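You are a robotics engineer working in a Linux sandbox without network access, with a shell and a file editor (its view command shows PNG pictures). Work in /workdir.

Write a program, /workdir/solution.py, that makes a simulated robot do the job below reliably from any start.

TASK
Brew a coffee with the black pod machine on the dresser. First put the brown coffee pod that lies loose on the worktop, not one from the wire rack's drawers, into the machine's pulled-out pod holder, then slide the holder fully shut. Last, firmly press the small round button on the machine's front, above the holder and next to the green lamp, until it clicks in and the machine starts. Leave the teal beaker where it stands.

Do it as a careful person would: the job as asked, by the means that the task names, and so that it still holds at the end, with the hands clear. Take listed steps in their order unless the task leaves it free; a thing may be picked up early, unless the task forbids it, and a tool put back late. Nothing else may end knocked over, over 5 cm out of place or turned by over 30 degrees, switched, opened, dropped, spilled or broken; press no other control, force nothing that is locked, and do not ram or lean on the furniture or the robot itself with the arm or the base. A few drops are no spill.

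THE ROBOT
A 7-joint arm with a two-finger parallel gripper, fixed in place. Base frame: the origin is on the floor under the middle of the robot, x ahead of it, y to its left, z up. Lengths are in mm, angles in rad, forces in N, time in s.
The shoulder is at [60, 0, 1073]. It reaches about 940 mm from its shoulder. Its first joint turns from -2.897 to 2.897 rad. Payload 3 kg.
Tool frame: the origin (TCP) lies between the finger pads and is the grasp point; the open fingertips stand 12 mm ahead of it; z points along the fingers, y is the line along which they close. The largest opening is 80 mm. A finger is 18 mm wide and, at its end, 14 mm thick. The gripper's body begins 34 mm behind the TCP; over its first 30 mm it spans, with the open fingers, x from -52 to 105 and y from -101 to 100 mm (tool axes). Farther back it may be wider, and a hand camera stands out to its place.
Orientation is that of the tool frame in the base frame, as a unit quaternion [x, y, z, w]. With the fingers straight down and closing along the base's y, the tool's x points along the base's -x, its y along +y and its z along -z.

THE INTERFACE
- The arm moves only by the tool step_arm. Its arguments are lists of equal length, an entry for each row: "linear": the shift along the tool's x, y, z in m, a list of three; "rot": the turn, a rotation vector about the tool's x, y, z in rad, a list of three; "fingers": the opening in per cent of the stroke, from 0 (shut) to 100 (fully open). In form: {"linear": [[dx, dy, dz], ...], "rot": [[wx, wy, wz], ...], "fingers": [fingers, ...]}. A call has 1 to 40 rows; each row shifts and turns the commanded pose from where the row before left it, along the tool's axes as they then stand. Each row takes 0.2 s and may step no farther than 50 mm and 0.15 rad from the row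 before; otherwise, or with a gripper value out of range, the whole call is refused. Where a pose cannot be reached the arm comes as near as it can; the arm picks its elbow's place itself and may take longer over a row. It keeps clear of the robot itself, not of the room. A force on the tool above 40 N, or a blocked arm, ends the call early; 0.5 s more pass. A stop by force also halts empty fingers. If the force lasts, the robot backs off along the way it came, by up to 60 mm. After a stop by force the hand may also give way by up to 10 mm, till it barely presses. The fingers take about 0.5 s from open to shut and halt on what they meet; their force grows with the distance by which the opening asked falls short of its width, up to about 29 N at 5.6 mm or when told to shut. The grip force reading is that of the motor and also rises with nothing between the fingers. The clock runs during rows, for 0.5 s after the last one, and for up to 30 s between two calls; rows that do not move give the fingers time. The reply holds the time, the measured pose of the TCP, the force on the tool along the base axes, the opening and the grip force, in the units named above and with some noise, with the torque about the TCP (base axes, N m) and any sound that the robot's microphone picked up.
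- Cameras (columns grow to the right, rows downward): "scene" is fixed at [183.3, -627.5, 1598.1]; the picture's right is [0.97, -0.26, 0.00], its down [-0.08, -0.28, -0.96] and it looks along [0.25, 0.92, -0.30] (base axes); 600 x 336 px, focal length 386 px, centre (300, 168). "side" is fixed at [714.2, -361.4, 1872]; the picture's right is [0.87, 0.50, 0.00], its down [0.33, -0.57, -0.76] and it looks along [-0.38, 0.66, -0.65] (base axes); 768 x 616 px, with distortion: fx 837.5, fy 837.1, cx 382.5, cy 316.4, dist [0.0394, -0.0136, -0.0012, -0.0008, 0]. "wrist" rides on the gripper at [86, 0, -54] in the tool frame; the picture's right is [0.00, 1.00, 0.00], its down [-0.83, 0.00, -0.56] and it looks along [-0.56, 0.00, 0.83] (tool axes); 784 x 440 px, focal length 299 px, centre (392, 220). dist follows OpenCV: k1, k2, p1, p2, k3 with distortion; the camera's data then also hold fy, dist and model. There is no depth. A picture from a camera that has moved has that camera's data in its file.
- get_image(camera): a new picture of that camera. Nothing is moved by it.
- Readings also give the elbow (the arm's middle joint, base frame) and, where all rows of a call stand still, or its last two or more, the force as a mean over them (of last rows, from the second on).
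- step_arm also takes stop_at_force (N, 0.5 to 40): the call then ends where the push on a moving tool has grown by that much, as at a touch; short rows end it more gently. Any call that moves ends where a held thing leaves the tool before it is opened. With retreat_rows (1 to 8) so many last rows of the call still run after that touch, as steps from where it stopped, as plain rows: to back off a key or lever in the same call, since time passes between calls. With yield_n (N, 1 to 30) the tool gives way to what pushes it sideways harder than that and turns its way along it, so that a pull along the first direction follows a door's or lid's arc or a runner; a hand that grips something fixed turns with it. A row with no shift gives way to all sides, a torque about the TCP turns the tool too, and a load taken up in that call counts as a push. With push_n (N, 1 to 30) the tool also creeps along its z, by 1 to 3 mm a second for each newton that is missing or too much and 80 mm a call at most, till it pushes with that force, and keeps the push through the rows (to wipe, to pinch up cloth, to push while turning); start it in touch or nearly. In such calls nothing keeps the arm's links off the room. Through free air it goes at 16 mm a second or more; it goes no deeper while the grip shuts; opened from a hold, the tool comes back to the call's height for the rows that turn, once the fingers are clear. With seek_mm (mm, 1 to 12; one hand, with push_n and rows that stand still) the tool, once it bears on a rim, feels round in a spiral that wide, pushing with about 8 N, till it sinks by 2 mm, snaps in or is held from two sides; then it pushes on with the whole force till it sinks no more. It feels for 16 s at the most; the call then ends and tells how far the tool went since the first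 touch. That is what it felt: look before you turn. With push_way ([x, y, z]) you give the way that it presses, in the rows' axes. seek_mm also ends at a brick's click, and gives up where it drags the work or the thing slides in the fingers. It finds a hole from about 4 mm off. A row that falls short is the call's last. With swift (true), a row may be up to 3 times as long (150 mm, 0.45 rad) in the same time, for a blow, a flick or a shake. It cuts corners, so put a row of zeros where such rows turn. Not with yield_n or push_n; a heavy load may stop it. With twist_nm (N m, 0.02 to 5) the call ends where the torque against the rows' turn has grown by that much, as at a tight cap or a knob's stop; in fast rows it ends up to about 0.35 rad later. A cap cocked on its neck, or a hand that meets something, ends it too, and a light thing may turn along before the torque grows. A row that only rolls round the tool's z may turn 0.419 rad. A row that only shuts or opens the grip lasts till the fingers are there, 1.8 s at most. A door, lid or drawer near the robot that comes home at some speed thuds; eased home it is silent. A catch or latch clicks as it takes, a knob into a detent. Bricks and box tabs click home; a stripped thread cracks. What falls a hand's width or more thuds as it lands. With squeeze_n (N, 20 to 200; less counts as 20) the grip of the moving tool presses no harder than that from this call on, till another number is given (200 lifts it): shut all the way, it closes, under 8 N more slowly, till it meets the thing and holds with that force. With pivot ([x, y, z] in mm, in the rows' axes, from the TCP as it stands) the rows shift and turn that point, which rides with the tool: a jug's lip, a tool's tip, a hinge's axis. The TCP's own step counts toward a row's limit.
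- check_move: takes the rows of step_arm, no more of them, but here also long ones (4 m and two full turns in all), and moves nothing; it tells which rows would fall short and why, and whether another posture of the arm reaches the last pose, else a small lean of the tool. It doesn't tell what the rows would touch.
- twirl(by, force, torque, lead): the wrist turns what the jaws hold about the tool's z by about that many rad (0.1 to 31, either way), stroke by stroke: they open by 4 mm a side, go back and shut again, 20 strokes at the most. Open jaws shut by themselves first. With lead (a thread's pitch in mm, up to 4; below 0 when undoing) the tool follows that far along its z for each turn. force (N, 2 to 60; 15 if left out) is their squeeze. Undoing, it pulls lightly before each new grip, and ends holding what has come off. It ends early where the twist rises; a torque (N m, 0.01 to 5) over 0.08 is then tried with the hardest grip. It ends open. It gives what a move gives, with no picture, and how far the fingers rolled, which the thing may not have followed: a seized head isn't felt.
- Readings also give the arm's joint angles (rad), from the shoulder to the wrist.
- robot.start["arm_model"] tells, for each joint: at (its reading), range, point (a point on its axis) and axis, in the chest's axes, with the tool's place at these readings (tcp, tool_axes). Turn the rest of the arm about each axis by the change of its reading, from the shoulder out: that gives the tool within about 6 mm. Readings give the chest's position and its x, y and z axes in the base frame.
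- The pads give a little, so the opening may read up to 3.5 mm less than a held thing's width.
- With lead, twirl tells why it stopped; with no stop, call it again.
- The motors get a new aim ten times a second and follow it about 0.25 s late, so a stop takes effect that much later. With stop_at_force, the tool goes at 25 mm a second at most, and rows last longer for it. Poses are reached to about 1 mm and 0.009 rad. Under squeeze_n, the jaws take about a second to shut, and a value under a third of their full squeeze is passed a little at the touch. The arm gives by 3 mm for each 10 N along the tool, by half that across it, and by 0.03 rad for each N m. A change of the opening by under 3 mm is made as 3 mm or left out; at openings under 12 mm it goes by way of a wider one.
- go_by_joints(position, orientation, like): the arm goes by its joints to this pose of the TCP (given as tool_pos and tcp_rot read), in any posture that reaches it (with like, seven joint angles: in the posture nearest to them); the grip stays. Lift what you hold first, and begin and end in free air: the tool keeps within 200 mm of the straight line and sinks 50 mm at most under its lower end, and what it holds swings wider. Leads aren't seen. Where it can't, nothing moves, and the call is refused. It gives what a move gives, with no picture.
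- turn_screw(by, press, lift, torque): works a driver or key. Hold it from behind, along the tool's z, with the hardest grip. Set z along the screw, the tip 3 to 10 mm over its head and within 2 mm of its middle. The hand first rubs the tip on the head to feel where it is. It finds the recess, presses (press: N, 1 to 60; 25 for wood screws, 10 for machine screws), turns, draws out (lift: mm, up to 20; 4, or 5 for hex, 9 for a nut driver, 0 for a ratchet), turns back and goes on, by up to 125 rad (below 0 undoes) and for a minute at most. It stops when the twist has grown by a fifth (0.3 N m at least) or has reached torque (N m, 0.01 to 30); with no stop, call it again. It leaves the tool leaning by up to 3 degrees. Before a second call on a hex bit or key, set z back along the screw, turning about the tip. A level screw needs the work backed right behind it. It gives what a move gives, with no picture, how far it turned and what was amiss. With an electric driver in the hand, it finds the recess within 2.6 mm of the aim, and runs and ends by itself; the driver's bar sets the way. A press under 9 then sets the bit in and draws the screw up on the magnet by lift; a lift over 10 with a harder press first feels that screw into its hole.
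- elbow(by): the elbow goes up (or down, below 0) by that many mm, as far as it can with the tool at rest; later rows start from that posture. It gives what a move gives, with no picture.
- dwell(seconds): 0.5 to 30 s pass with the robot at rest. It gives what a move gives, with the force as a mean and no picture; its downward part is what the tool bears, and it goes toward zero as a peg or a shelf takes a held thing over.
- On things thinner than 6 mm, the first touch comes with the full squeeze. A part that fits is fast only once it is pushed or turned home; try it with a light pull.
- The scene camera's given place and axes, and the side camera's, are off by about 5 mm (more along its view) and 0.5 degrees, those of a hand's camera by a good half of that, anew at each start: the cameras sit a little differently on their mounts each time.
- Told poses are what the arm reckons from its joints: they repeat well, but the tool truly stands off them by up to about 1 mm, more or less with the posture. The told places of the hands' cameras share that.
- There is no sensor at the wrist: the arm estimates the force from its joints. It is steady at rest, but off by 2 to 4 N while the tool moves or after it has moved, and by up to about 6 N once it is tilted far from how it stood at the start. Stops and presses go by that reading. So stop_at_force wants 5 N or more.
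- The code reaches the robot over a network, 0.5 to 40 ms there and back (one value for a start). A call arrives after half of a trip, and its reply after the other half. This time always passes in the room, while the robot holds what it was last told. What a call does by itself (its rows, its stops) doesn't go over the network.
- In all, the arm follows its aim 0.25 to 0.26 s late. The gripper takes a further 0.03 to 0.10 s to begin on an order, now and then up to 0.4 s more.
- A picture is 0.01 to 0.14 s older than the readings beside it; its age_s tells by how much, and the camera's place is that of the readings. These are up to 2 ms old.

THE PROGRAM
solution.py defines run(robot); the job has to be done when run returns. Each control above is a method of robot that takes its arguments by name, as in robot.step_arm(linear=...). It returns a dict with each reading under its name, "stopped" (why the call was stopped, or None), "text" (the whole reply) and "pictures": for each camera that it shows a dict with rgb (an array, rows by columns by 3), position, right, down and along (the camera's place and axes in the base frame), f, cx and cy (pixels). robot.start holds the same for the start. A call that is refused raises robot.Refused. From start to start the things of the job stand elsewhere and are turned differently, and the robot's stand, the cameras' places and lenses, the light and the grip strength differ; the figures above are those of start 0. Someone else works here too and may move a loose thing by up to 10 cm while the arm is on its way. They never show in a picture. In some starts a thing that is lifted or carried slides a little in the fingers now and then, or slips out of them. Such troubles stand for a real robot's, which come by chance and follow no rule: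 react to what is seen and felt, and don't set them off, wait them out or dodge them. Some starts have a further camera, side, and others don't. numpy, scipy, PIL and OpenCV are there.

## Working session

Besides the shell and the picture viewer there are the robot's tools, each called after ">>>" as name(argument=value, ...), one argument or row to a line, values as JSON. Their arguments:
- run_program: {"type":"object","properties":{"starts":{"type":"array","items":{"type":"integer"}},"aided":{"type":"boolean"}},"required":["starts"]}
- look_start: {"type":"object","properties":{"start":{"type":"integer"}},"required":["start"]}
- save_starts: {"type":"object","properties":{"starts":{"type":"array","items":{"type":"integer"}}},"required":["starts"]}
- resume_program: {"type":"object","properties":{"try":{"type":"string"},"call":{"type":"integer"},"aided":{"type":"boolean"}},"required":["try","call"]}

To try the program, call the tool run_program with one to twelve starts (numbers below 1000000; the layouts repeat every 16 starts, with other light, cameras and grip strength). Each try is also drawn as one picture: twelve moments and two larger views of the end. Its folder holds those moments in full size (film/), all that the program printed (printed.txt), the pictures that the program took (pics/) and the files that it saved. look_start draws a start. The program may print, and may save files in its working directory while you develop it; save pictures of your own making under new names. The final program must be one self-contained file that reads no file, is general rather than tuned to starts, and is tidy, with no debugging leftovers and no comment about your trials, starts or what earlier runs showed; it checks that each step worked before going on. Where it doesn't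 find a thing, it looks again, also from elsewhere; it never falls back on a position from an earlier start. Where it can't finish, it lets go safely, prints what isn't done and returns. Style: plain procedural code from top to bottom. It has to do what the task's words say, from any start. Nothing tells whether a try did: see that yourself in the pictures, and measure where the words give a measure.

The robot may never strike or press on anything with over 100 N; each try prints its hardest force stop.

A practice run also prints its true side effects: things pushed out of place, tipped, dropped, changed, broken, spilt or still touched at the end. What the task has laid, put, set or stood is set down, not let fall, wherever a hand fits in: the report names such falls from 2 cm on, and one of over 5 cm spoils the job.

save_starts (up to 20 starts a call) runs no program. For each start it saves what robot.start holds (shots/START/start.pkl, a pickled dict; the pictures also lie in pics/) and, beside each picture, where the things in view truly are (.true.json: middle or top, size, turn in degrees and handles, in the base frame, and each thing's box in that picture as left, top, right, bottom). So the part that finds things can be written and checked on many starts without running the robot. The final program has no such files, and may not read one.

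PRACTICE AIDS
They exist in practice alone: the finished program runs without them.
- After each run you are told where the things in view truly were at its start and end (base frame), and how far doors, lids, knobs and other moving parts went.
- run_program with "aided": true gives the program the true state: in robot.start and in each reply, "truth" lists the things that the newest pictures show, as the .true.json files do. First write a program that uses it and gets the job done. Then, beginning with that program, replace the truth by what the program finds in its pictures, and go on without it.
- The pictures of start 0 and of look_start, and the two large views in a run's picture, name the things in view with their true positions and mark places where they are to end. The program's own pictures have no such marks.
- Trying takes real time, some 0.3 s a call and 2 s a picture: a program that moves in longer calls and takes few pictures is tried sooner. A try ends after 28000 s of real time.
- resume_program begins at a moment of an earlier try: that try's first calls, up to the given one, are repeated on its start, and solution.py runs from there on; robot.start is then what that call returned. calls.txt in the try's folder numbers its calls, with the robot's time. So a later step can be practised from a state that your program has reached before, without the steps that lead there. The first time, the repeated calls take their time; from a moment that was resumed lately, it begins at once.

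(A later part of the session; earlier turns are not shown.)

>>> resume_program(
  try="026_start400",
  call=99,
)

```text
start 400: the program ran to its end; ended at 123 s after 2 calls; force stops 0; side effects: coffee pod h7 was dropped, not set down; picture: runs/029_start400/film.png
truly, at the start (base frame, mm): coffee pod middle [401.0, 282.0, 925.0], turned 118.0 degrees; coffee machine holder top [570.0, 103.0, 1256.0], turned -135.0 degrees; pod holder middle [561.0, 94.0, 1268.0], slid to 85.0 (shut 0.0, open 85.0); coffee button middle [620.0, 111.0, 1344.0], slid to -0.0 (shut 0.0, open 3.0)
truly, at the end (base frame, mm): coffee pod middle [423.0, 147.0, 925.0], turned -180.0 degrees; coffee machine holder top [570.0, 103.0, 1256.0], turned -135.0 degrees; pod holder middle [561.0, 94.0, 1268.0], slid to 85.0 (shut 0.0, open 85.0); coffee button middle [620.0, 111.0, 1344.0], slid to -0.0 (shut 0.0, open 3.0); coffee pod middle [559.0, 191.0, 939.0], turned -135.0 degrees; coffee pod middle [608.0, 141.0, 939.0], turned -135.0 degrees; coffee pod middle [608.0, 141.0, 1022.0], turned -135.0 degrees; coffee pod middle [608.0, 240.0, 939.0], turned -135.0 degrees; coffee pod middle [608.0, 240.0, 1022.0], turned -135.0 degrees; coffee pod middle [658.0, 92.0, 939.0], turned -135.0 degrees; coffee pod middle [658.0, 191.0, 939.0], turned -135.0 degrees; coffee pod middle [658.0, 92.0, 1022.0], turned -135.0 degrees; coffee pod middle [658.0, 191.0, 1022.0], turned -135.0 degrees; espresso beaker middle [629.0, 163.0, 1154.0], turned -135.0 degrees; coffee pod middle [707.0, 141.0, 939.0], turned -135.0 degrees; lower pod drawer middle [702.0, 235.0, 928.0], slid to 0.0 (shut 0.0, open 200.0)
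truly, parts that move: pod holder slides from 0 (shut) to 85 (open) mm: 85 at the start, 85 to 85 on the way, 85 at the end; coffee button slides from 0 (shut) to 3 (open) mm: -0 at the start, -0 to -0 on the way, -0 at the end; upper pod drawer slides from 0 (shut) to 200 (open) mm: 0 at the start, 0 to 0 on the way, 0 at the end; lower pod drawer slides from 0 (shut) to 200 (open) mm: 0 at the start, 0 to 0 on the way, 0 at the end; teaspoon drawer slides from 0 (shut) to 394 (open) mm: 0 at the start, 0 to 0 on the way, 0 at the end
[-106.91  134.49 -295.9 ] [[0.5, 0.0, 0.87], [0.0, -1.0, 0.0], [0.87, -0.0, -0.5]] [1.241, -1.124, -1.691, 2.861, -2.611, 0.136, -2.018] 77.90724852044966 []
[[-170.0, 170.0, 70.0]] would fall short: row 1, 2, 3, 4, 5 (row 1: the arm would meet the robot's body; short by 75.0 mm and 0.559 rad; another posture of the arm reaches the last pose)
[[-107.0, 134.0, 70.0], [-170.0, 170.0, 70.0]] would fall short: row 2, 3, 4, 5, 6, 7 (row 2: joint 5, 6 at its end (1 is at the shoulder); short by 88.0 mm and 0.0 rad; another posture of the arm reaches the last pose)
False
```

>>> resume_program(
  try="028_start402",
  call=221,
)

```text
start 402: the program ran to its end; ended at 267 s after 2 calls; force stops 0; side effects: coffee pod h7 was dropped, not set down; picture: runs/030_start402/film.png
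truly, at the start (base frame, mm): coffee pod middle [318.0, 722.0, 925.0], turned 69.0 degrees; coffee machine holder top [426.0, 320.0, 1256.0], turned 180.0 degrees; pod holder middle [414.0, 320.0, 1268.0], slid to 85.0 (shut 0.0, open 85.0); coffee button middle [467.0, 290.0, 1344.0], slid to -0.0 (shut 0.0, open 3.0)
truly, at the end (base frame, mm): coffee pod middle [394.0, 606.0, 929.0], turned 42.0 degrees; coffee machine holder top [440.0, 320.0, 1256.0], turned 180.0 degrees; pod holder middle [427.0, 320.0, 1268.0], slid to 71.1 (shut 0.0, open 85.0); coffee button middle [467.0, 290.0, 1344.0], slid to -0.0 (shut 0.0, open 3.0); coffee pod middle [480.0, 390.0, 939.0], turned -180.0 degrees; tea light drawer middle [678.0, 628.0, 984.0], slid to 0.0 (shut 0.0, open 205.0); coffee pod middle [480.0, 320.0, 1022.0], turned -180.0 degrees; coffee pod middle [480.0, 320.0, 939.0], turned -180.0 degrees; coffee pod middle [550.0, 320.0, 1022.0], turned -180.0 degrees; coffee pod middle [550.0, 320.0, 939.0], turned -180.0 degrees; espresso beaker middle [510.0, 320.0, 1154.0], turned 180.0 degrees; upper pod drawer middle [612.0, 320.0, 1011.0], slid to 0.0 (shut 0.0, open 200.0); lower pod drawer middle [612.0, 320.0, 928.0], slid to 0.0 (shut 0.0, open 200.0); coffee pod middle [480.0, 250.0, 1022.0], turned -180.0 degrees; coffee pod middle [480.0, 250.0, 939.0], turned -180.0 degrees; wire pod rack middle [620.0, 320.0, 1000.0], turned -90.0 degrees
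truly, parts that move: pod holder slides from 0 (shut) to 85 (open) mm: 85 at the start, 71.1 to 85 on the way, 71.1 at the end; coffee button slides from 0 (shut) to 3 (open) mm: -0 at the start, -0 to -0 on the way, -0 at the end; upper pod drawer slides from 0 (shut) to 200 (open) mm: 0 at the start, 0 to 0 on the way, 0 at the end; tea light drawer slides from 0 (shut) to 205 (open) mm: 0 at the start, 0 to 0 on the way, 0 at the end; lower pod drawer slides from 0 (shut) to 200 (open) mm: -0 at the start, -0 to -0 on the way, 0 at the end
[ -27.5  288.2 -262.6] [[0.64, 0.71, -0.29], [0.65, -0.7, -0.3], [-0.42, 0.0, -0.91]] [0.859, 1.021, 0.435, 0.689, -0.223, 1.89, -2.787] 29.473030491749057 []
[[-170.0, 170.0, 70.0]] would fall short: row 3, 4, 5 (row 3: joint 7 at its end (1 is at the shoulder); short by 25.0 mm and 0.192 rad; another posture of the arm reaches the last pose)
[[-60.0, 288.0, 70.0], [-170.0, 170.0, 70.0]] would fall short: row 1, 2, 3, 4, 5, 6, 7 (row 1: the arm is stretched; short by 136.0 mm and 0.0 rad; another posture of the arm reaches the last pose)
False
```

```bash
cd /workdir && wc -l main.py && sed -n 1,420p main.py
```

```text
900 main.py
"""Brew a coffee: put the loose pod into the holder, slide the holder shut, press the button.

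Lengths are in mm. Once the machine is found, all places are in its frame: the origin is the middle
of the pulled-out holder's floor, x points into the machine, y to its left and z up.
"""
import itertools
from types import SimpleNamespace

import cv2
import numpy as np
from scipy.ndimage import map_coordinates
from scipy.spatial.transform import Rotation

# The machine.
BUTTON = np.array([39.5, -30.0, 88.0])
BUTTON_RADIUS = 9.0
LAMP = np.array([44.0, 40.0, 88.0])
BEAKER = np.array([84.0, 0.0, -102.0])
PLATE = np.array([[-42, 32.8, -6], [-42, 32.8, 41], [-42, -32.8, 41], [-42, -32.8, -6]])
TAB_TIP = np.array([-70.0, 0.0, 17.0])
HOLDER_TRAVEL = 85.0
HOLDER_DEPTH = 32.0

# What stands round it, as boxes given by two corners.
WORKTOP = np.array([[-137, -330, -400], [450, 1300, -346]], float)
FURNITURE = np.array([
    [[-1, -135, -346], [385, 135, -166]],    # wire rack
    [[-22, -45, -346], [8, 45, -190]],       # its handles
    [[19, -75, -166], [370, 75, -145]],      # drip tray
    [[39, -72, -145], [370, 72, 124]],       # machine and beaker
    [[-70, -34, -9], [45, 34, 39]],          # holder
    [[154, 146, -346], [450, 1300, 800]],    # china cupboard
    [[119, 287, -280], [160, 327, -242]],    # its knobs
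    [[119, 540, -280], [160, 580, -242]],
    [[119, 793, -280], [160, 833, -242]],
    [[119, 630, -150], [160, 745, 50]],
    [[150, -330, 165], [450, 170, 800]],     # wall cabinet
], float)

# The pod: circles round its axis as (radius, height over its middle).
POD_CIRCLES = np.array([[22.5, 15], [22.5, 12], [19.5, 12], [15.5, -15]])
POD_RADIUS = 22.5
POD_HEIGHT = 30.0
POD_LYING_TILT = np.radians(75)

# The hand, in tool axes.
HAND_BOXES = np.array([
    [[-10, -54, -34], [10, 54, 12]],         # fingers
    [[-26, -101, -65], [26, 103, -34]],      # body
    [[-35, -101, -110], [35, 103, -65]],
    [[-52, -24, -90], [105, 24, -44]],       # camera and connector
    [[-55, -92, -150], [55, 55, -100]],      # flange
], float)
SHOULDER_OFFSET = np.array([60.0, 0.0, 0.0])
UPPER_ARM, FOREARM, WRIST_OFFSET, WRIST_HEIGHT, ARM_RADIUS = 327.0, 393.0, 88.0, 207.0, 62.0
PAD_EDGE = np.array([[11.1, 8.0, 9.1], [11.1, 8.0, -4.5], [-6.6, 8.0, -4.5]])
FINGER_REACH = 14.7
OPEN, SHUT = 100, 0

UP = np.array([0.0, 0.0, 1.0])
GRIP_TILT = np.radians(25)
PUT_TILTS = np.radians([25, 12, 0, -15, -32, -48])
PICK_TILTS = np.radians([25, 12, 0, -15, -32, -48, -60])
GRIP_HEIGHT = 17.5
CARRY_HEIGHT = 84.0


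# ---------------------------------------------------------------- geometry

def turn_about_z(angle):
    return Rotation.from_rotvec([0, 0, angle]).as_matrix()


def hand_axes(yaw, tilt):
    """Tool axes with the fingers leaning forward from straight down by tilt, facing along yaw."""
    s, c = np.sin(tilt), np.cos(tilt)
    return turn_about_z(yaw) @ np.array([[-c, 0, s], [0, 1, 0], [-s, 0, -c]])


def grid(*ranges):
    return np.array(list(itertools.product(*ranges)), float)


def circle(centre, axis, radius, count=24):
    first = np.cross(axis, [0, 1, 0] if abs(axis[1]) < 0.9 else [1, 0, 0])
    first = first / np.linalg.norm(first)
    angle = np.linspace(0, 2 * np.pi, count + 1)[:, None]
    return centre + radius * (np.cos(angle) * first + np.sin(angle) * np.cross(axis, first))


def outline(corners, step):
    """Points along a line through the corners, each paired with a point 1 mm further along it."""
    pairs = []
    for a, b in zip(corners[:-1], corners[1:]):
        length = np.linalg.norm(b - a)
        count = max(1, round(length / step))
        points = a + np.outer((np.arange(count) + 0.5) / count, b - a)
        pairs.append(np.stack([points, points + (b - a) / length], 1))
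    return np.concatenate(pairs)


def box_surface(low, high, step=14):
    points = grid(*[np.linspace(a, b, 2 + int((b - a) / step)) for a, b in zip(low, high)])
    return points[((points == low) | (points == high)).any(1)]


HAND_POINTS = np.concatenate([box_surface(*box) for box in HAND_BOXES])


def square_to(direction, vector):
    """The unit vector square to the direction that is nearest to the vector."""
    rest = vector - (vector @ direction) * direction
    return rest / np.linalg.norm(rest)


def furniture_distance(points):
    beyond = np.maximum(FURNITURE[:, None, 0] - points, points - FURNITURE[:, None, 1])
    return (np.linalg.norm(np.maximum(beyond, 0), axis=-1) + np.minimum(beyond.max(-1), 0)).min()


def clearance(arm, position, axes):
    """Least distance of hand and forearm from the furniture with the elbow up; below zero inside it."""
    knuckle = position - WRIST_HEIGHT * axes[:, 2]
    wrist = knuckle + WRIST_OFFSET * square_to(axes[:, 2], arm.shoulder + 250 * UP - knuckle)
    reach = np.linalg.norm(wrist - arm.shoulder)
    outward = (wrist - arm.shoulder) / reach
    along = min(UPPER_ARM, (UPPER_ARM ** 2 - FOREARM ** 2 + reach ** 2) / (2 * reach))
    elbow = arm.shoulder + along * outward + np.sqrt(UPPER_ARM ** 2 - along ** 2) * square_to(outward, UP)
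    links = np.concatenate([np.linspace(knuckle, wrist, 3), np.linspace(wrist, elbow, 10)])
    return min(furniture_distance(position + HAND_POINTS @ axes.T), furniture_distance(links) - ARM_RADIUS)


def climb(score, start, steps, rounds):
    """Pattern search for the highest score, which rates an array of guesses at once."""
    best, steps = np.array(start, float), np.array(steps, float)
    moves = grid(*[(0, -1, 1)] * len(best))
    for _ in range(rounds):
        for _ in range(12):
            scores = score(best + moves * steps)
            pick = np.argmax(scores)
            best = best + moves[pick] * steps
            if pick == 0:
                break
        steps = steps / 2
    return best, scores[pick]


# ---------------------------------------------------------------- motion

def tool_pose(arm):
    axes = Rotation.from_quat(arm.reading["tcp_rot"]).as_matrix()
    return (np.array(arm.reading["tool_pos"]) - arm.origin) @ arm.axes, arm.axes.T @ axes


def outward_yaw(arm, place):
    return np.arctan2(*(place - arm.shoulder)[1::-1])


def between(start, goal, step, turn):
    """Poses that lead straight from start to goal, no more than step and turn apart."""
    shift = np.asarray(goal[0]) - start[0]
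    twist = Rotation.from_matrix(start[1].T @ goal[1]).as_rotvec()
    count = int(np.ceil(max(1, np.linalg.norm(shift) / step, np.linalg.norm(twist) / turn)))
    return [(start[0] + shift * k / count, start[1] @ Rotation.from_rotvec(twist * k / count).as_matrix())
            for k in range(1, count + 1)]


def rows_for(start, poses, fingers):
    linear, rot = [], []
    for before, after in zip([start] + poses, poses):
        linear.append(((after[0] - before[0]) @ before[1] / 1000).tolist())
        rot.append(Rotation.from_matrix(before[1].T @ after[1]).as_rotvec().tolist())
    return {"linear": linear, "rot": rot, "fingers": [fingers] * len(poses)}


def through(start, stations, step, turn):
    poses = [start]
    for station in stations:
        poses += between(poses[-1], station, step, turn)
    return poses[1:]


def move(arm, position, axes, step=28, settle=1, via=(), **options):
    """Go straight to the pose, or by way of the poses via, step mm a row; tell whether the hand got there."""
    poses = through(tool_pose(arm), [*via, (position, axes)], step, 0.12)
    poses += poses[-1:] * settle
    arm.heard = ""
    for first in range(0, len(poses), 40):
        arm.reading = arm.robot.step_arm(**rows_for(tool_pose(arm), poses[first:first + 40], arm.fingers), **options)
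        arm.heard += " ".join(line for line in arm.reading["text"].splitlines() if line.startswith("heard"))
        if arm.reading["stopped"]:
            return False
    return np.linalg.norm(tool_pose(arm)[0] - position) < 5


def raise_elbow(arm):
    """Keep the elbow from drifting sideways, where it would use up the shoulder's range."""
    if abs(arm.reading["joint angles"][2]) > 0.35:
        arm.reading = arm.robot.elbow(by=200)


def set_fingers(arm, opening):
    arm.fingers = opening
    arm.reading = arm.robot.step_arm(linear=[[0, 0, 0]] * 3, rot=[[0, 0, 0]] * 3, fingers=[opening] * 3)


def in_reach(arm, stations):
    start = tool_pose(arm)
    rows = rows_for(start, through(start, stations, 200, 0.6), arm.fingers)
    return "would fall short" not in arm.robot.check_move(**rows)


def plan_route(arm, position, axes, beyond=()):
    """Stations that lead to the pose clear of the furniture, with the poses beyond in reach too."""
    start, goal = tool_pose(arm), (np.asarray(position, float), axes)
    if clearance(arm, *goal) < 0:
        return None
    needed = min(15, clearance(arm, *start) - 1, clearance(arm, *goal) - 1)
    routes = [[goal]]
    for x in (-60, -120, -190):
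        back = [(np.array([min(x, p[0]), p[1], p[2]]), r) for p, r in (start, goal)]
        high, low = sorted((start, goal), key=lambda pose: -pose[0][2])
        corner = (np.array([min(x, low[0][0]), low[0][1], high[0][2]]), low[1])
        routes += [[corner, goal], [back[1], goal], [back[0], back[1], goal], [back[0], corner, back[1], goal]]
    clear = (route for route in routes if all(clearance(arm, *pose) >= needed for pose in through(start, route, 20, 0.15)))
    return next((route for route in itertools.islice(clear, 2) if in_reach(arm, route + list(beyond))), None)


def glide(arm, position, axes, step=28):
    """Go straight to the pose, slowly and feeling for a touch wherever the furniture is near."""
    poses = between(tool_pose(arm), (position, axes), 10, 0.06)
    for tight, stretch in itertools.groupby(poses, lambda pose: clearance(arm, *pose) < 12):
        care = {"step": 3, "stop_at_force": 12} if tight else {"step": step}
        if not move(arm, *list(stretch)[-1], **care):
            return False
    return True


def travel(arm, position, axes, step=28):
    route = plan_route(arm, position, axes)
    if route is None or not all(glide(arm, *station, step=step) for station in route):
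        if route: print("DBG travel failed", np.round(position), arm.reading["stopped"], tool_pose(arm)[0].round())  # DBG
        return False
    raise_elbow(arm)
    return True


# ---------------------------------------------------------------- pictures

def project(view, points):
    offset = np.asarray(points, float) - view["position"]
    depth = np.maximum(offset @ view["along"], 1.0)
    return np.stack([view["f"] * (offset @ view["right"]) / depth + view["cx"],
                     view["f"] * (offset @ view["down"]) / depth + view["cy"]], -1)


def rays(view, pixels):
    x, y = (pixels[..., :1] - view["cx"]) / view["f"], (pixels[..., 1:] - view["cy"]) / view["f"]
    return x * view["right"] + y * view["down"] + view["along"]


def reframed(view, origin, axes):
    moved = {name: np.asarray(view[name]) @ axes for name in ("right", "down", "along")}
    return {**view, **moved, "position": (np.asarray(view["position"]) - origin) @ axes}


def look(arm):
    """A picture of the hand camera, with the camera's corrected place in the working frame."""
    view = reframed(arm.robot.get_image(camera="wrist")["pictures"]["wrist"], arm.origin, arm.axes)
    position, axes = tool_pose(arm)
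    view["position"] = view["position"] + axes @ arm.mount
    view["finger_row"] = int(project(view, position + axes @ [14, 0, 14])[1])
    return view


def red_shade(view, blur):
    return cv2.GaussianBlur(np.log(view["rgb"][..., 0].astype(np.float32) + 12), (0, 0), blur)


def edge_score(view, shade, edges, blur):
    """How clearly the picture is brighter on the right of the edges than on their left, up to 1."""
    pixels = project(view, edges)
    at, along = pixels[..., 0, :], pixels[..., 1, :] - pixels[..., 0, :]
    across = 1.3 * blur * along[..., ::-1] * [-1, 1] / (np.linalg.norm(along, axis=-1, keepdims=True) + 1e-9)
    right, left = (map_coordinates(shade, [p[..., 1], p[..., 0]], order=1, mode="nearest")
                   for p in (at + across, at - across))
    return np.tanh(1.5 * (right - left)).mean(-1)


def mount_error(view, pose, width):
    """Where the hand camera truly sits, in tool axes, from the edges of the finger pads."""
    pad = PAD_EDGE + [0, width / 2, 0]
    edges = np.concatenate([outline(pad * [1, -1, 1], 1), outline(pad[::-1], 1)])
    guesses = grid(*[np.arange(-9, 9.1, 1.5)] * 3)
    for blur in (3, 1):
        shade = red_shade(view, blur)

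        def score(shifts):
            return edge_score(view, shade, pose[0] + (edges - shifts[:, None, None]) @ pose[1].T, blur)

        shift, quality = climb(score, guesses[np.argmax(score(guesses))], [blur / 3] * 3, 3)
        guesses = shift[None]
    return shift, quality


# ---------------------------------------------------------------- finding the machine

def teal_blobs(view):
    """Middles and areas of the teal patches in a picture."""
    red, green, blue = cv2.GaussianBlur(view["rgb"].astype(np.float32), (0, 0), 1).transpose(2, 0, 1)
    teal = (green > 1.45 * red + 8) & (blue > 1.3 * red + 8) & (green > 0.8 * blue)
    _, _, stats, middles = cv2.connectedComponentsWithStats(teal.astype(np.uint8))
    return [(middle, area) for middle, area in zip(middles[1:], stats[1:, cv2.CC_STAT_AREA]) if area >= 25]


def find_beaker(views):
    """The point where the sight lines of two beaker-sized teal patches meet best."""
    sightings = [(view, middle, area) for view in views for middle, area in teal_blobs(view)]
    best, best_rating = None, 0
    for pair in itertools.combinations(sightings, 2):
        eyes = np.array([view["position"] for view, _, _ in pair], float)
        lines = np.array([rays(view, middle) for view, middle, _ in pair])
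        if np.linalg.norm(np.cross(*(lines / np.linalg.norm(lines, axis=1, keepdims=True)))) < 0.15:
            continue
        depths = np.linalg.lstsq(lines.T * [1, -1], eyes[1] - eyes[0], rcond=None)[0]
        ends = eyes + depths[:, None] * lines
        areas = [area * (depth / view["f"]) ** 2 for (view, _, area), depth in zip(pair, depths)]
        gap = np.linalg.norm(ends[0] - ends[1])
        if depths.min() > 100 and gap < 50 and 400 < min(areas) and max(areas) < 16000:
            rating = min(areas) / (gap + 15)
            if rating > best_rating:
                best, best_rating = ends.mean(0), rating
    return best


BUTTON_EDGE = outline(circle(BUTTON, np.array([1.0, 0, 0]), BUTTON_RADIUS, 16), 4)
PLATE_EDGE = outline(PLATE, 4)
FRONT_VIEW = (np.array([-75.0, 0, 115]), hand_axes(0, np.radians(30)))


def placed(edges, guesses):
    """The edges for each guess of the button's place and the machine's yaw."""
    turns = Rotation.from_rotvec(np.outer(guesses[:, 3], UP)).as_matrix()
    edges = np.broadcast_to(edges - BUTTON, (len(guesses),) + edges.shape[-3:])
    return np.einsum("gij,gnkj->gnki", turns, edges) + guesses[:, None, None, :3]


def refine_machine(views, guesses, from_front, turning=True):
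    """Improve the best guess of (button x, y, z, yaw, slide); None unless button and plate show there.

    The plate has a dark ground only from the front. With such a view last, the slide is fitted too.
    """
    for blur in (3, 1.8, 1):
        shaded = [(view, red_shade(view, blur)) for view in views]

        def scores(trials):
            button = placed(BUTTON_EDGE, trials)
            plate = placed(PLATE_EDGE + trials[:, 4, None, None, None] * [1, 0, 0], trials)
            return np.array([np.mean([edge_score(*pair, button, blur) for pair in shaded], 0),
                             np.mean([edge_score(*pair, plate, blur) for pair in shaded[-1 if from_front else 0:]], 0)])

        steps = np.array([0.7, 0.7, 0.7, 0.01 * turning, 0.7 * from_front]) * blur
        start = guesses[np.argmax(scores(guesses).sum(0))]
        guesses = climb(lambda trials: [2, 1] @ scores(trials), start, steps, 4)[0][None]
    print("DBG machine", guesses[0].round(2), scores(guesses)[:, 0].round(2))
    button_score, plate_score = scores(guesses)[:, 0]
    return guesses[0] if button_score > 0.55 and plate_score > (0.45 if from_front else 0.2) else None


def search_machine(views, beaker, heading):
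    """Look for the button above the beaker, then for the yaw at which the plate shows below it."""
    spots = beaker + (BUTTON - BEAKER) * UP + grid(range(-80, 81, 4), range(-80, 81, 4), range(-20, 69, 4))
    guesses = np.c_[spots, np.tile([heading, 0], (len(spots), 1))]
    edges = placed(BUTTON_EDGE[::2], guesses)
    scores = np.min([edge_score(view, red_shade(view, 3), edges, 3) for view in views], 0)
    guesses = [[*spot, yaw, 0] for spot in spots[np.argsort(-scores)[:40]] for yaw in heading + np.radians(np.arange(-70, 71, 2))
               if np.linalg.norm((spot + turn_about_z(yaw) @ (BEAKER - BUTTON) - beaker)[:2]) < 30]
    return refine_machine(views, np.array(guesses), from_front=False) if guesses else None


def set_frame(arm, origin, axes):
    arm.origin, arm.axes = origin, axes
    arm.shoulder = (SHOULDER_OFFSET + arm.reading["chest position"] - origin) @ axes


def adopt_frame(arm, fit):
    """Make the fitted machine's frame the working frame."""
    axes = turn_about_z(fit[3])
    set_frame(arm, arm.origin + arm.axes @ (fit[:3] - axes @ BUTTON), arm.axes @ axes)
    arm.slide = fit[4]


def survey_machine(arm, turning):
    """Measure the machine's place and its holder's slide from both sides and from the front."""
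    views = []
    for side in (1, -1):
        if travel(arm, [-130, 60 * side, 140], hand_axes(-0.25 * side, np.radians(30))):
            views.append(look(arm))
    if not views or not travel(arm, *FRONT_VIEW):
        return False
    views.append(look(arm))
    yaws = np.radians(np.arange(-10, 11, 2)) if turning else [0]
    shifts = grid(range(-12, 25, 4), range(-8, 9, 4), [0], yaws, np.arange(0, HOLDER_TRAVEL + 1, 5))
    fit = refine_machine(views, np.r_[BUTTON, 0, 0] + shifts, from_front=True, turning=turning)
    if fit is not None:
        adopt_frame(arm, fit)
    return fit is not None


def calibrated_look(arm):
    """Measure from the finger pads where the hand camera sits, and give the picture with that place."""
    view, pose = look(arm), tool_pose(arm)
    shift, quality = mount_error(view, pose, arm.reading["width"])
    print("DBG mount", shift.round(1), round(quality, 2))
    if quality > 0.5:
        arm.mount = arm.mount + shift
        view["position"] = view["position"] + pose[1] @ shift
    return view
```

```bash
cd /workdir && sed -n 420,900p main.py
```

```text
def sight_beaker(arm):
    """The beaker's rough place, from the first pictures or else from a look round."""
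    home = tool_pose(arm)[0]
    views = [reframed(view, arm.origin, arm.axes) for view in arm.robot.start["pictures"].values()]
    beaker = find_beaker(views)
    for yaw in (0.0, 0.6, -0.6, 1.2, -1.2):
        if beaker is None:
            move(arm, home, hand_axes(np.arctan2(home[1], home[0]) + yaw, np.radians(20)))
            views.append(look(arm))
            beaker = find_beaker(views)
    return beaker


def locate_machine(arm):
    """Go toward the beaker and find the machine above it, from further sides if need be."""
    beaker = sight_beaker(arm)
    if beaker is None:
        return False
    for swings in ((-0.22, 0.22), (0.25, -0.15), (-0.2, -0.55), (0.2, 0.55)):
        heading, views = outward_yaw(arm, beaker), []
        for swing in swings:
            place = beaker + turn_about_z(heading + swing) @ [-270, 0, 270]
            move(arm, place, hand_axes(heading + swing, np.radians(30)))
            raise_elbow(arm)
            views.append(calibrated_look(arm))
        nearer = find_beaker(views)
        if nearer is None:
            continue
        beaker = nearer
        fit = search_machine(views, beaker, heading)
        if fit is not None:
            adopt_frame(arm, fit)
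            if survey_machine(arm, turning=True):
                return True
            set_frame(arm, np.zeros(3), np.eye(3))
    return False


# ---------------------------------------------------------------- seeing the pod

def resting_pod(x, y, level, tilt, heading):
    """Middle and axis of a pod that rests at this level, its lid tilted toward the heading."""
    axis = turn_about_z(heading) @ [np.sin(tilt), 0, np.cos(tilt)]
    lowest = min(height * np.cos(tilt) - radius * abs(np.sin(tilt)) for radius, height in POD_CIRCLES)
    return np.array([x, y, level - lowest]), axis


def brownness(view):
    red, _, blue = cv2.GaussianBlur(view["rgb"].astype(np.float32), (0, 0), 0.9).transpose(2, 0, 1)
    return (red - blue) / (red + blue + 20)


def open_surface(view, surface):
    """The pixels that show the top of this box with no furniture in the way."""
    height, width = view["rgb"].shape[:2]
    eye, lines = view["position"], rays(view, np.dstack(np.meshgrid(np.arange(width), np.arange(height)))) + 1e-9
    depth = (surface[1, 2] - eye[2]) / lines[..., 2]
    hits = eye[:2] + depth[..., None] * lines[..., :2]
    free = (depth > 0) & (hits > surface[0, :2]).all(-1) & (hits < surface[1, :2]).all(-1)
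    free[view["finger_row"]:] = False
    lines, depth, unhidden = lines[free], depth[free], True
    for low, high in FURNITURE[FURNITURE[:, 1, 2] > surface[1, 2]]:
        a, b = (low - 2 - eye) / lines, (high + 2 - eye) / lines
        enter, leave = np.minimum(a, b).max(-1), np.maximum(a, b).min(-1)
        unhidden &= (enter > leave) | (enter > depth) | (leave < 0)
    free[free] = unhidden
    return free


POD_POINTS = np.array([circle(height * UP, UP, radius) for radius, height in POD_CIRCLES])


def pod_patch(view, brown, centre):
    """The picture round this place at 0.6 mm a pixel, as evidence for the pod's body and for its lid."""
    size = 200
    zoom = (centre - view["position"]) @ view["along"] / view["f"] / 0.6
    corner = size / 2 - zoom * project(view, centre)
    brown = cv2.warpAffine(brown, np.c_[zoom * np.eye(2), corner], (size, size), borderValue=np.nan)
    known, brown = ~np.isnan(brown), np.nan_to_num(brown)
    filled = cv2.morphologyEx(brown, cv2.MORPH_CLOSE, cv2.getStructuringElement(cv2.MORPH_ELLIPSE, (23, 23)))
    body = np.clip((filled - 0.16) / 0.12, -1, 1)
    lettering = (body > 0.3) & (brown < 0.6 * filled)
    return {**view, "f": view["f"] * zoom, "cx": view["cx"] * zoom + corner[0], "cy": view["cy"] * zoom + corner[1],
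            "body": body * known, "lid": (2.0 * lettering - 0.2) * known}


def pod_match(patch, centre, axis):
    """How well a pod in this pose covers what is brown, and its lid what is lettered; about 1 at best."""
    across = square_to(axis, np.array([0.0, 1.0, -1.0]))
    turn = np.array([across, np.cross(axis, across), axis])
    pixels = np.round(16 * project(patch, centre + POD_POINTS @ turn)).clip(-1e5, 1e5).astype(np.int32)
    body, lid = np.zeros((2,) + patch["body"].shape, np.uint8)
    for mask, part in ((body, pixels[:2]), (body, pixels[2:]), (lid, pixels[:1])):
        cv2.fillConvexPoly(mask, cv2.convexHull(part.reshape(-1, 2)), 1, shift=4)
    lid_shows = (patch["position"] - centre) @ axis > POD_HEIGHT / 2
    return (patch["body"][body > 0].sum() + lid_shows * patch["lid"][lid > 0].sum()) / 5000


def fit_pod(patches, pose_for, guesses, steps):
    def score(trials):
        return np.mean([[pod_match(patch, *pose_for(*trial)) for trial in trials] for patch in patches], 0)

    values, match = climb(score, guesses[np.argmax(score(guesses))], steps, 4)
    centre, axis = pose_for(*values)
    return SimpleNamespace(centre=centre, axis=axis, match=match)


def brown_on(view, surface):
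    """How much browner than the surface each pixel is; not a number where the surface doesn't show."""
    free, brown = open_surface(view, surface), brownness(view)
    return np.where(free, brown - np.median(brown[free] if free.any() else 0), np.nan).astype(np.float32)


def see_pod(*views):
    """The pod that lies loose in these pictures, upright, upside down or on its side; or None."""
    level, view = WORKTOP[1, 2], views[-1]
    browns = [brown_on(each, WORKTOP) for each in views]
    blobs = cv2.morphologyEx((browns[-1] > 0.22).astype(np.uint8), cv2.MORPH_CLOSE, np.ones((7, 7)))
    _, _, stats, middles = cv2.connectedComponentsWithStats(blobs)
    pods = []
    for area, middle in zip(stats[1:, cv2.CC_STAT_AREA], middles[1:]):
        line = rays(view, middle)
        depth = (level + POD_HEIGHT / 2 - view["position"][2]) / line[2]
        if not 250 < area * (depth / view["f"]) ** 2 < 4000:
            continue
        x, y, _ = centre = view["position"] + depth * line
        patches = [pod_patch(each, brown, centre) for each, brown in zip(views, browns)]
        for tilt in (0, np.pi):
            pods.append(fit_pod(patches, lambda a, b: resting_pod(a, b, level, tilt, 0), [[x, y]], [4, 4]))
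        for first in range(0, 360, 60):
            guesses = grid([x - 4, x, x + 4], [y - 4, y, y + 4], np.radians([first, first + 30]))
            pods.append(fit_pod(patches, lambda a, b, c: resting_pod(a, b, level, POD_LYING_TILT, c), guesses, [3, 3, 0.2]))
    return max((pod for pod in pods if pod.match > 0.18), key=lambda pod: pod.match + 0.04 * pod.axis[2], default=None)


def see_pod_again(view, sightings):
    """The pod as this picture and the last sightings show it together; they are forgotten if it has moved."""
    pod = see_pod(view)
    if pod is None:
        return None
    sightings.append((view, pod.match))
    views, matches = zip(*sightings[-4:])
    together = see_pod(*views) if len(views) > 1 else pod
    if together is not None and together.match > 0.85 * np.mean(matches):
        return together
    del sightings[:-1]
    return pod


def see_held_pod(arm):
    """Where the pod sits between the fingers, seen against the dark machine; or None."""
    view, position = look(arm), tool_pose(arm)[0]

    def pose_for(ahead, up, lean):
        axis = np.array([np.sin(lean), 0, np.cos(lean)])
        return position + [ahead, 0, up] - GRIP_HEIGHT * axis, axis

    patch = pod_patch(view, brownness(view) - 0.05, pose_for(0, 0, 0)[0])
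    pod = fit_pod([patch], pose_for, grid([0], [0, -5], np.radians(np.arange(-60, 61, 15))), [2, 2, 0.1])
    print("DBG held", (pod.centre - position).round(1), np.degrees(np.arcsin(pod.axis[0])).round(1), pod.match.round(2))
    return pod if pod.match > 0.5 else None


def pod_is_seated(arm):
    """Whether the pod's lid is seen lying level in the holder, at the height of a pod on its floor."""
    view = look(arm)
    lid = outline(circle(POD_HEIGHT * UP, -UP, POD_RADIUS - 1, 32), 5)
    places = grid(np.arange(-14, 15) + arm.slide, range(-8, 9), [0])
    scores = edge_score(view, red_shade(view, 1.5), lid + places[:, None, None], 1.5)
    print("DBG seated", places[scores.argmax()], scores.max().round(2))
    return scores.max() > 0.5


# ---------------------------------------------------------------- handling the pod

def holding(arm):
    return arm.fingers == SHUT and arm.reading["width"] > 20


def search_pod(arm, sightings):
    """Look over the worktop, from one place after another, until the pod shows."""
    for y, yaw in ((170, 0.35), (300, -0.3), (450, 0.6), (600, 0.8), (300, 0.3), (60, 0), (-180, -0.3)):
        if any(travel(arm, [-170, y, z], hand_axes(yaw, np.radians(5))) for z in (70, -90)):
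            pod = see_pod_again(look(arm), sightings)
            if pod is not None:
                return pod
    return None


def grip_for(pod, yaw, tilt, nudge):
    """How the hand would hold the pod at this yaw and tilt, and the tilt that would then right it best.

    With a nudge, so many mm ahead and aside, it is only a pinch off the pod's middle.
    """
    axes = hand_axes(yaw, tilt)
    held_axis = pod.axis @ axes
    by_ends = abs(held_axis[1]) > 0.7
    if nudge:
        spot = pod.centre + turn_about_z(yaw) @ [*nudge, 0]
    elif pod.axis[2] > 0.9:
        spot = pod.centre + GRIP_HEIGHT * UP
    elif pod.axis[2] < -0.9:
        spot = pod.centre + 8 * UP
    elif by_ends:
        spot, held_axis = pod.centre + 3 * UP, np.round(held_axis)
    else:
        spot = pod.centre + POD_CIRCLES[:2, 1].mean() * pod.axis - 3 * axes[:, 2]
    spot[2] = max(spot[2], WORKTOP[1, 2] + 5 - (HAND_POINTS @ axes[2]).min())
    righting = max(PUT_TILTS, key=lambda other: hand_axes(0, other)[2] @ held_axis)
    return SimpleNamespace(
        spot=spot, axes=axes, yaw=yaw, tilt=tilt, nudge=nudge, away=UP if tilt > 0 else -axes[:, 2],
        width=POD_HEIGHT if by_ends else 2 * POD_RADIUS, held_centre=(pod.centre - spot) @ axes, held_axis=held_axis,
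        righting=righting, lean=np.arccos(np.clip(hand_axes(0, righting)[2] @ held_axis, -1, 1)),
        ready=pod.axis[2] > 0.9 and tilt == GRIP_TILT and not nudge)


def turn_from(angle, other):
    return abs((angle - other + np.pi) % (2 * np.pi) - np.pi)


def grip_cost(arm, grip):
    """How unhandy the grip is; infinite if the hand has no room for it."""
    room = np.inf
    for height in (0, 30, 60, 100):
        room = min(room, clearance(arm, grip.spot + height * grip.away, grip.axes))
        if room < 2:
            return np.inf
    failures = sum(np.trace(grip.axes.T @ axes) > 2.95 for axes in arm.failed_grips)
    cost = turn_from(grip.yaw, outward_yaw(arm, grip.spot) / 2) + 2 * failures + max(0, 20 - room) / 5
    if grip.nudge:
        return cost + np.square(grip.nudge).sum() / 80
    return cost + 10 * abs(grip.held_axis[1]) + 4 * grip.lean + 3 * (not grip.ready)


def cramped(pod):
    return furniture_distance(pod.centre[None]) < 45


def choose_grip(arm, pod):
    """The handiest grip that is clear of the furniture and within reach, else such a pinch, else None.

    Close to the furniture it is hard to see how a fallen pod lies, so there it is only pinched.
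    """
    all_yaws = np.radians(np.arange(-180, 180, 10))
    square_yaws = np.arctan2(pod.axis[1], pod.axis[0]) + np.radians([0, 8, -8, 180, 188, 172, 90, 270])
    kinds = [(all_yaws if abs(pod.axis[2]) > 0.9 else square_yaws, [None])]
    kinds += [(all_yaws, list(itertools.product(aheads, (0, 8, -8, 13, -13, 18, -18)))) for aheads in ((0, 8, -8), (16, -16))]
    for yaws, nudges in kinds:
        grips = [grip_for(pod, *choice) for choice in itertools.product(yaws, PICK_TILTS, nudges)]
        grips = [grip for grip in grips if grip.ready or grip.nudge or not cramped(pod)]
        costs = np.array([grip_cost(arm, grip) for grip in grips])
        refused = set()
        for index in np.argsort(costs)[:np.isfinite(costs).sum()]:
            grip = grips[index]
            if (grip.yaw, grip.tilt) in refused or len(refused) >= 40:
                continue
            if plan_route(arm, grip.spot + 100 * grip.away, grip.axes, beyond=[(grip.spot, grip.axes)]):
                print("DBG grip", np.degrees([grip.yaw, grip.tilt, grip.righting, grip.lean]).round(), grip.nudge, costs[index].round(1), len(refused))
                return grip
            refused.add((grip.yaw, grip.tilt))
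    return None


def look_nearer(arm, pod, sightings):
    """The pod as seen from the nearest free place in front of it, or None."""
    for back in (60, 110, 160):
        place, axes = pod.centre + [-back, 0, 100], hand_axes(0, GRIP_TILT)
        if clearance(arm, place, axes) > 12 and travel(arm, place, axes):
            return see_pod_again(look(arm), sightings) or pod
    return pod


def close_in(arm, pod, sightings):
    """Come down over the pod, looking twice on the way; the grip for it once it lies still and as planned for."""
    if pod.axis[2] < 0.9 or cramped(pod):
        pod = look_nearer(arm, pod, sightings)
    else:
        sightings.clear()
    for _ in range(6):
        grip = choose_grip(arm, pod)
        if grip is None:
            return None
        planned = pod
        for height in (100, 42):
            there = travel(arm, grip.spot + height * grip.away, grip.axes)
            pod = there and (see_pod_again(look(arm), sightings) or grip.nudge and pod)
            if not pod:
                arm.failed_grips.append(grip.axes)
                return None
            if np.linalg.norm(pod.centre - planned.centre) > 20:
                print("DBG moved", height, pod.centre.round(1))
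                break
        else:
            print("DBG pod", pod.centre.round(1), pod.axis.round(2), pod.match.round(2), len(sightings))
            grip = grip_for(pod, grip.yaw, grip.tilt, grip.nudge)
            as_planned = len(sightings) > 1 and pod.axis @ planned.axis > np.cos(np.radians(12))
            if (as_planned or grip.nudge) and clearance(arm, grip.spot, grip.axes) > 0:
                return grip
    return None


def draw_out(arm, grip):
    """Draw the pinched pod over the worktop, away from the furniture and from the worktop's edges."""
    def room(shift):
        spot = grip.spot + shift
        return min(20, clearance(arm, spot, grip.axes)) + min(furniture_distance(spot[None]), *(spot - WORKTOP[0])[:2])

    shifts = [turn_about_z(angle) @ [55, 0, 2] for angle in np.radians(np.arange(0, 360, 15))]
    move(arm, grip.spot + max(shifts, key=lambda shift: room(shift / 4) + room(shift)), grip.axes, step=5, stop_at_force=12)
    print("DBG drawn", (tool_pose(arm)[0] - grip.spot).round(), arm.reading["width"], arm.reading["stopped"])


def take(arm, grip):
    """Shut the fingers on the pod and lift it. Unless they hold it across its middle, they only draw it out."""
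    glide(arm, grip.spot + 34 * grip.away, grip.axes)
    if move(arm, grip.spot, grip.axes, step=5, stop_at_force=9):
        set_fingers(arm, SHUT)
        print("DBG width", arm.reading["width"])
        if grip.nudge or not -(3 if grip.ready else 12) < arm.reading["width"] - grip.width < 3:
            if holding(arm):
                draw_out(arm, grip)
            set_fingers(arm, OPEN)
    if arm.reading["stopped"]: print("DBG take stopped", (tool_pose(arm)[0] - grip.spot).round(1))  # DBG
    arm.failed_grips = [] if holding(arm) else arm.failed_grips + [grip.axes]
    glide(arm, tool_pose(arm)[0] + 45 * grip.away, grip.axes, step=10)
    return holding(arm)


def put_down(arm, grip):
    """Set the held pod on a roomy part of the worktop: upright if this grip allows, else with its lid to the front."""
    def cost(choice):
        x, y, yaw = choice
        easy_yaw = outward_yaw(arm, np.array([x, y, 0]))
        lid = hand_axes(yaw, grip.righting) @ grip.held_axis
        turned_away = turn_from(np.arctan2(lid[1], lid[0]), np.pi + easy_yaw / 2) if grip.lean > 0.6 else 0
        return abs(y - grip.spot[1]) / 300 - x / 40 + turn_from(yaw, easy_yaw) / 2 + 3 * max(0, turned_away - 0.8)

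    for x, y, yaw in sorted(grid((0, -35), (280, 350, 430, -240), np.radians(np.arange(-180, 180, 15))), key=cost):
        axes = hand_axes(yaw, grip.righting)
        spot = resting_pod(x, y, WORKTOP[1, 2], grip.lean, 0)[0] - axes @ grip.held_centre
        away = UP if grip.righting > 0 else -axes[:, 2]
        stations = [(spot, axes), (spot + 60 * away, axes)]
        if min(clearance(arm, *pose) for pose in stations) < 20 or not plan_route(arm, spot + 35 * UP, axes, stations):
            continue
        print("DBG put", x, y, np.degrees(yaw).round())
        if travel(arm, spot + 35 * UP, axes, step=20) and move(arm, spot + 6 * UP, axes, step=5, stop_at_force=9):
            move(arm, spot - UP, axes, step=1, stop_at_force=5)
        if holding(arm) and tool_pose(arm)[0][2] > spot[2] + 15:
            continue
        print("DBG down", (tool_pose(arm)[0] - spot).round(1), arm.reading["width"])
        set_fingers(arm, OPEN)
        glide(arm, tool_pose(arm)[0] + 60 * away, axes, step=10)
        return True
    return False


def carry_to_holder(arm):
    """Bring the pod over the holder, keeping it above the worktop and away from its edge."""
    side = np.array([1, 1 if tool_pose(arm)[0][1] > -100 else -1, 1])
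    axes = hand_axes(0, GRIP_TILT)
    for x, top in itertools.product((20, -20), (CARRY_HEIGHT, 0, -100, -200)):
        places = side * [[x, 300, WORKTOP[1, 2] + 75], [x, 300, top], [-28, 150, CARRY_HEIGHT],
                         [-28, 60, CARRY_HEIGHT], [-4, 0, CARRY_HEIGHT]]
        first, *via, last = [(place, axes) for place in places]
        if plan_route(arm, *first, beyond=[*via, last]):
            done = travel(arm, *first) and holding(arm) and move(arm, *last, via=via) and holding(arm)
            if not done: print("DBG carry ended", x, top, tool_pose(arm)[0].round(), arm.reading["width"], arm.reading["stopped"])  # DBG
            return done
    return False


def set_in_holder(arm):
    """Lower the pod until the fingers rest on the holder's walls, and let go."""
    position, axes = tool_pose(arm)
    pod = see_held_pod(arm)
    x = min(5, arm.slide - 4 - (0 if pod is None else np.clip(pod.centre[0] - position[0], -8, 8)))
    on_walls = HOLDER_DEPTH + FINGER_REACH
    move(arm, [x, 0, on_walls + 25], axes, step=10)
    for goal, step in ((on_walls + 8, 4), (on_walls - 3, 1), (on_walls - 3, 1)):
        if holding(arm) and tool_pose(arm)[0][2] > on_walls + 3.5:
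            move(arm, [x, 0, goal], axes, step=step, stop_at_force=5)
    print("DBG lowered", tool_pose(arm)[0].round(1), arm.reading["width"])
    if holding(arm) and tool_pose(arm)[0][2] < on_walls + 5:
        set_fingers(arm, 70)
    move(arm, [x, 0, CARRY_HEIGHT], axes, step=10)


def load_pod(arm):
    """Pick the pod up and set it in the holder; one that has fallen over is stood up first."""
    misses = 0
    for _ in range(16):
        set_fingers(arm, OPEN)
        sightings = []
        pod = search_pod(arm, sightings)
        if pod is None:
            return travel(arm, [-4, 0, CARRY_HEIGHT], hand_axes(0, GRIP_TILT)) and pod_is_seated(arm)
        print("DBG found", pod.centre.round(1), pod.axis.round(2), pod.match.round(2))
        grip = close_in(arm, pod, sightings)
        misses = 0 if grip else misses + 1
        if misses == 4:
            return False
        if grip is None or not take(arm, grip):
            continue
        if grip.ready and carry_to_holder(arm):
            set_in_holder(arm)
            if not holding(arm) and pod_is_seated(arm):
                return True
        if holding(arm):
            if not put_down(arm, grip):
                return False
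            if grip.ready:
                survey_machine(arm, turning=False)
    return False


# ---------------------------------------------------------------- holder and button

def shut_holder(arm):
    """Push the holder's tab with the shut fingertips until the catch takes and the holder is seen home."""
    axes = hand_axes(0, np.radians(45))
    touching = TAB_TIP - [13.5, 0, -2]
    for extra in (1.5, 4, 7):
        set_fingers(arm, SHUT)
        ready = touching + [arm.slide - 18, 0, 0]
        if not (move(arm, [-105, 0, CARRY_HEIGHT], axes) and move(arm, [-105, 0, ready[2]], axes) and move(arm, ready, axes, step=10)):
            return False
        if move(arm, touching + [max(arm.slide, HOLDER_TRAVEL - 16), 0, 0], axes, step=5, stop_at_force=15):
            move(arm, touching + [HOLDER_TRAVEL + extra, 0, 0], axes, step=1.5, settle=3, stop_at_force=20)
        print("DBG pushed", tool_pose(arm)[0].round(1), arm.heard, arm.reading["stopped"], np.round(np.array(arm.reading["contact_force"]) @ arm.axes, 1))
        move(arm, [-105, 0, ready[2] + 10], axes, step=20)
        move(arm, [-105, 0, CARRY_HEIGHT], axes)
        set_fingers(arm, OPEN)
        if survey_machine(arm, turning=False) and arm.slide > HOLDER_TRAVEL - 4.5:
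            return True
    return False


def lamp_is_lit(arm):
    view = look(arm)
    column, row = project(view, LAMP).astype(int)
    patch = cv2.GaussianBlur(view["rgb"][row - 12:row + 13, column - 12:column + 13, 1], (0, 0), 1)
    print("DBG lamp", patch.max(), np.median(patch))
    return patch.max() > max(140, 2 * np.median(patch))


def start_machine(arm):
    """Press the button home in one stroke. Each press switches the machine, so the lamp has the last word."""
    axes = hand_axes(0, np.radians(55))
    touching = BUTTON - [15, 0, 0]
    depth = 6
    for _ in range(5):
        set_fingers(arm, SHUT)
        if not (move(arm, touching - [30, 0, 0], axes) and move(arm, touching - [6, 0, 0], axes, step=8)):
            return False
        move(arm, touching + [depth, 0, 0], axes, step=2, settle=2, stop_at_force=25)
        clicked = "click" in arm.heard
        print("DBG pressed", tool_pose(arm)[0].round(1), arm.heard, arm.reading["stopped"], np.round(np.array(arm.reading["contact_force"]) @ arm.axes, 1))
        move(arm, touching - [30, 0, 0], axes, step=10)
        move(arm, *FRONT_VIEW)
        if lamp_is_lit(arm) and clicked:
            return True
        if not clicked:
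            depth += 2
            set_fingers(arm, OPEN)
            survey_machine(arm, turning=False)
    return False


def run(robot):
    np.set_printoptions(precision=2, suppress=True)  # DBG
    arm = SimpleNamespace(robot=robot, reading=robot.start, heard="", fingers=OPEN, mount=np.zeros(3), slide=0.0,
                          failed_grips=[])
    set_frame(arm, np.zeros(3), np.eye(3))
    steps = [(locate_machine, "find the machine"), (load_pod, "put the pod into the holder"),
             (shut_holder, "shut the holder"), (start_machine, "start the machine")]
    while steps and steps[0][0](arm):
        steps.pop(0)
    if len(steps) < 4:
        travel(arm, [-160, 0, 150], hand_axes(0, np.radians(20)))
    print("Not done: " + ", ".join(name for _, name in steps) if steps else "The coffee is brewing.")
```

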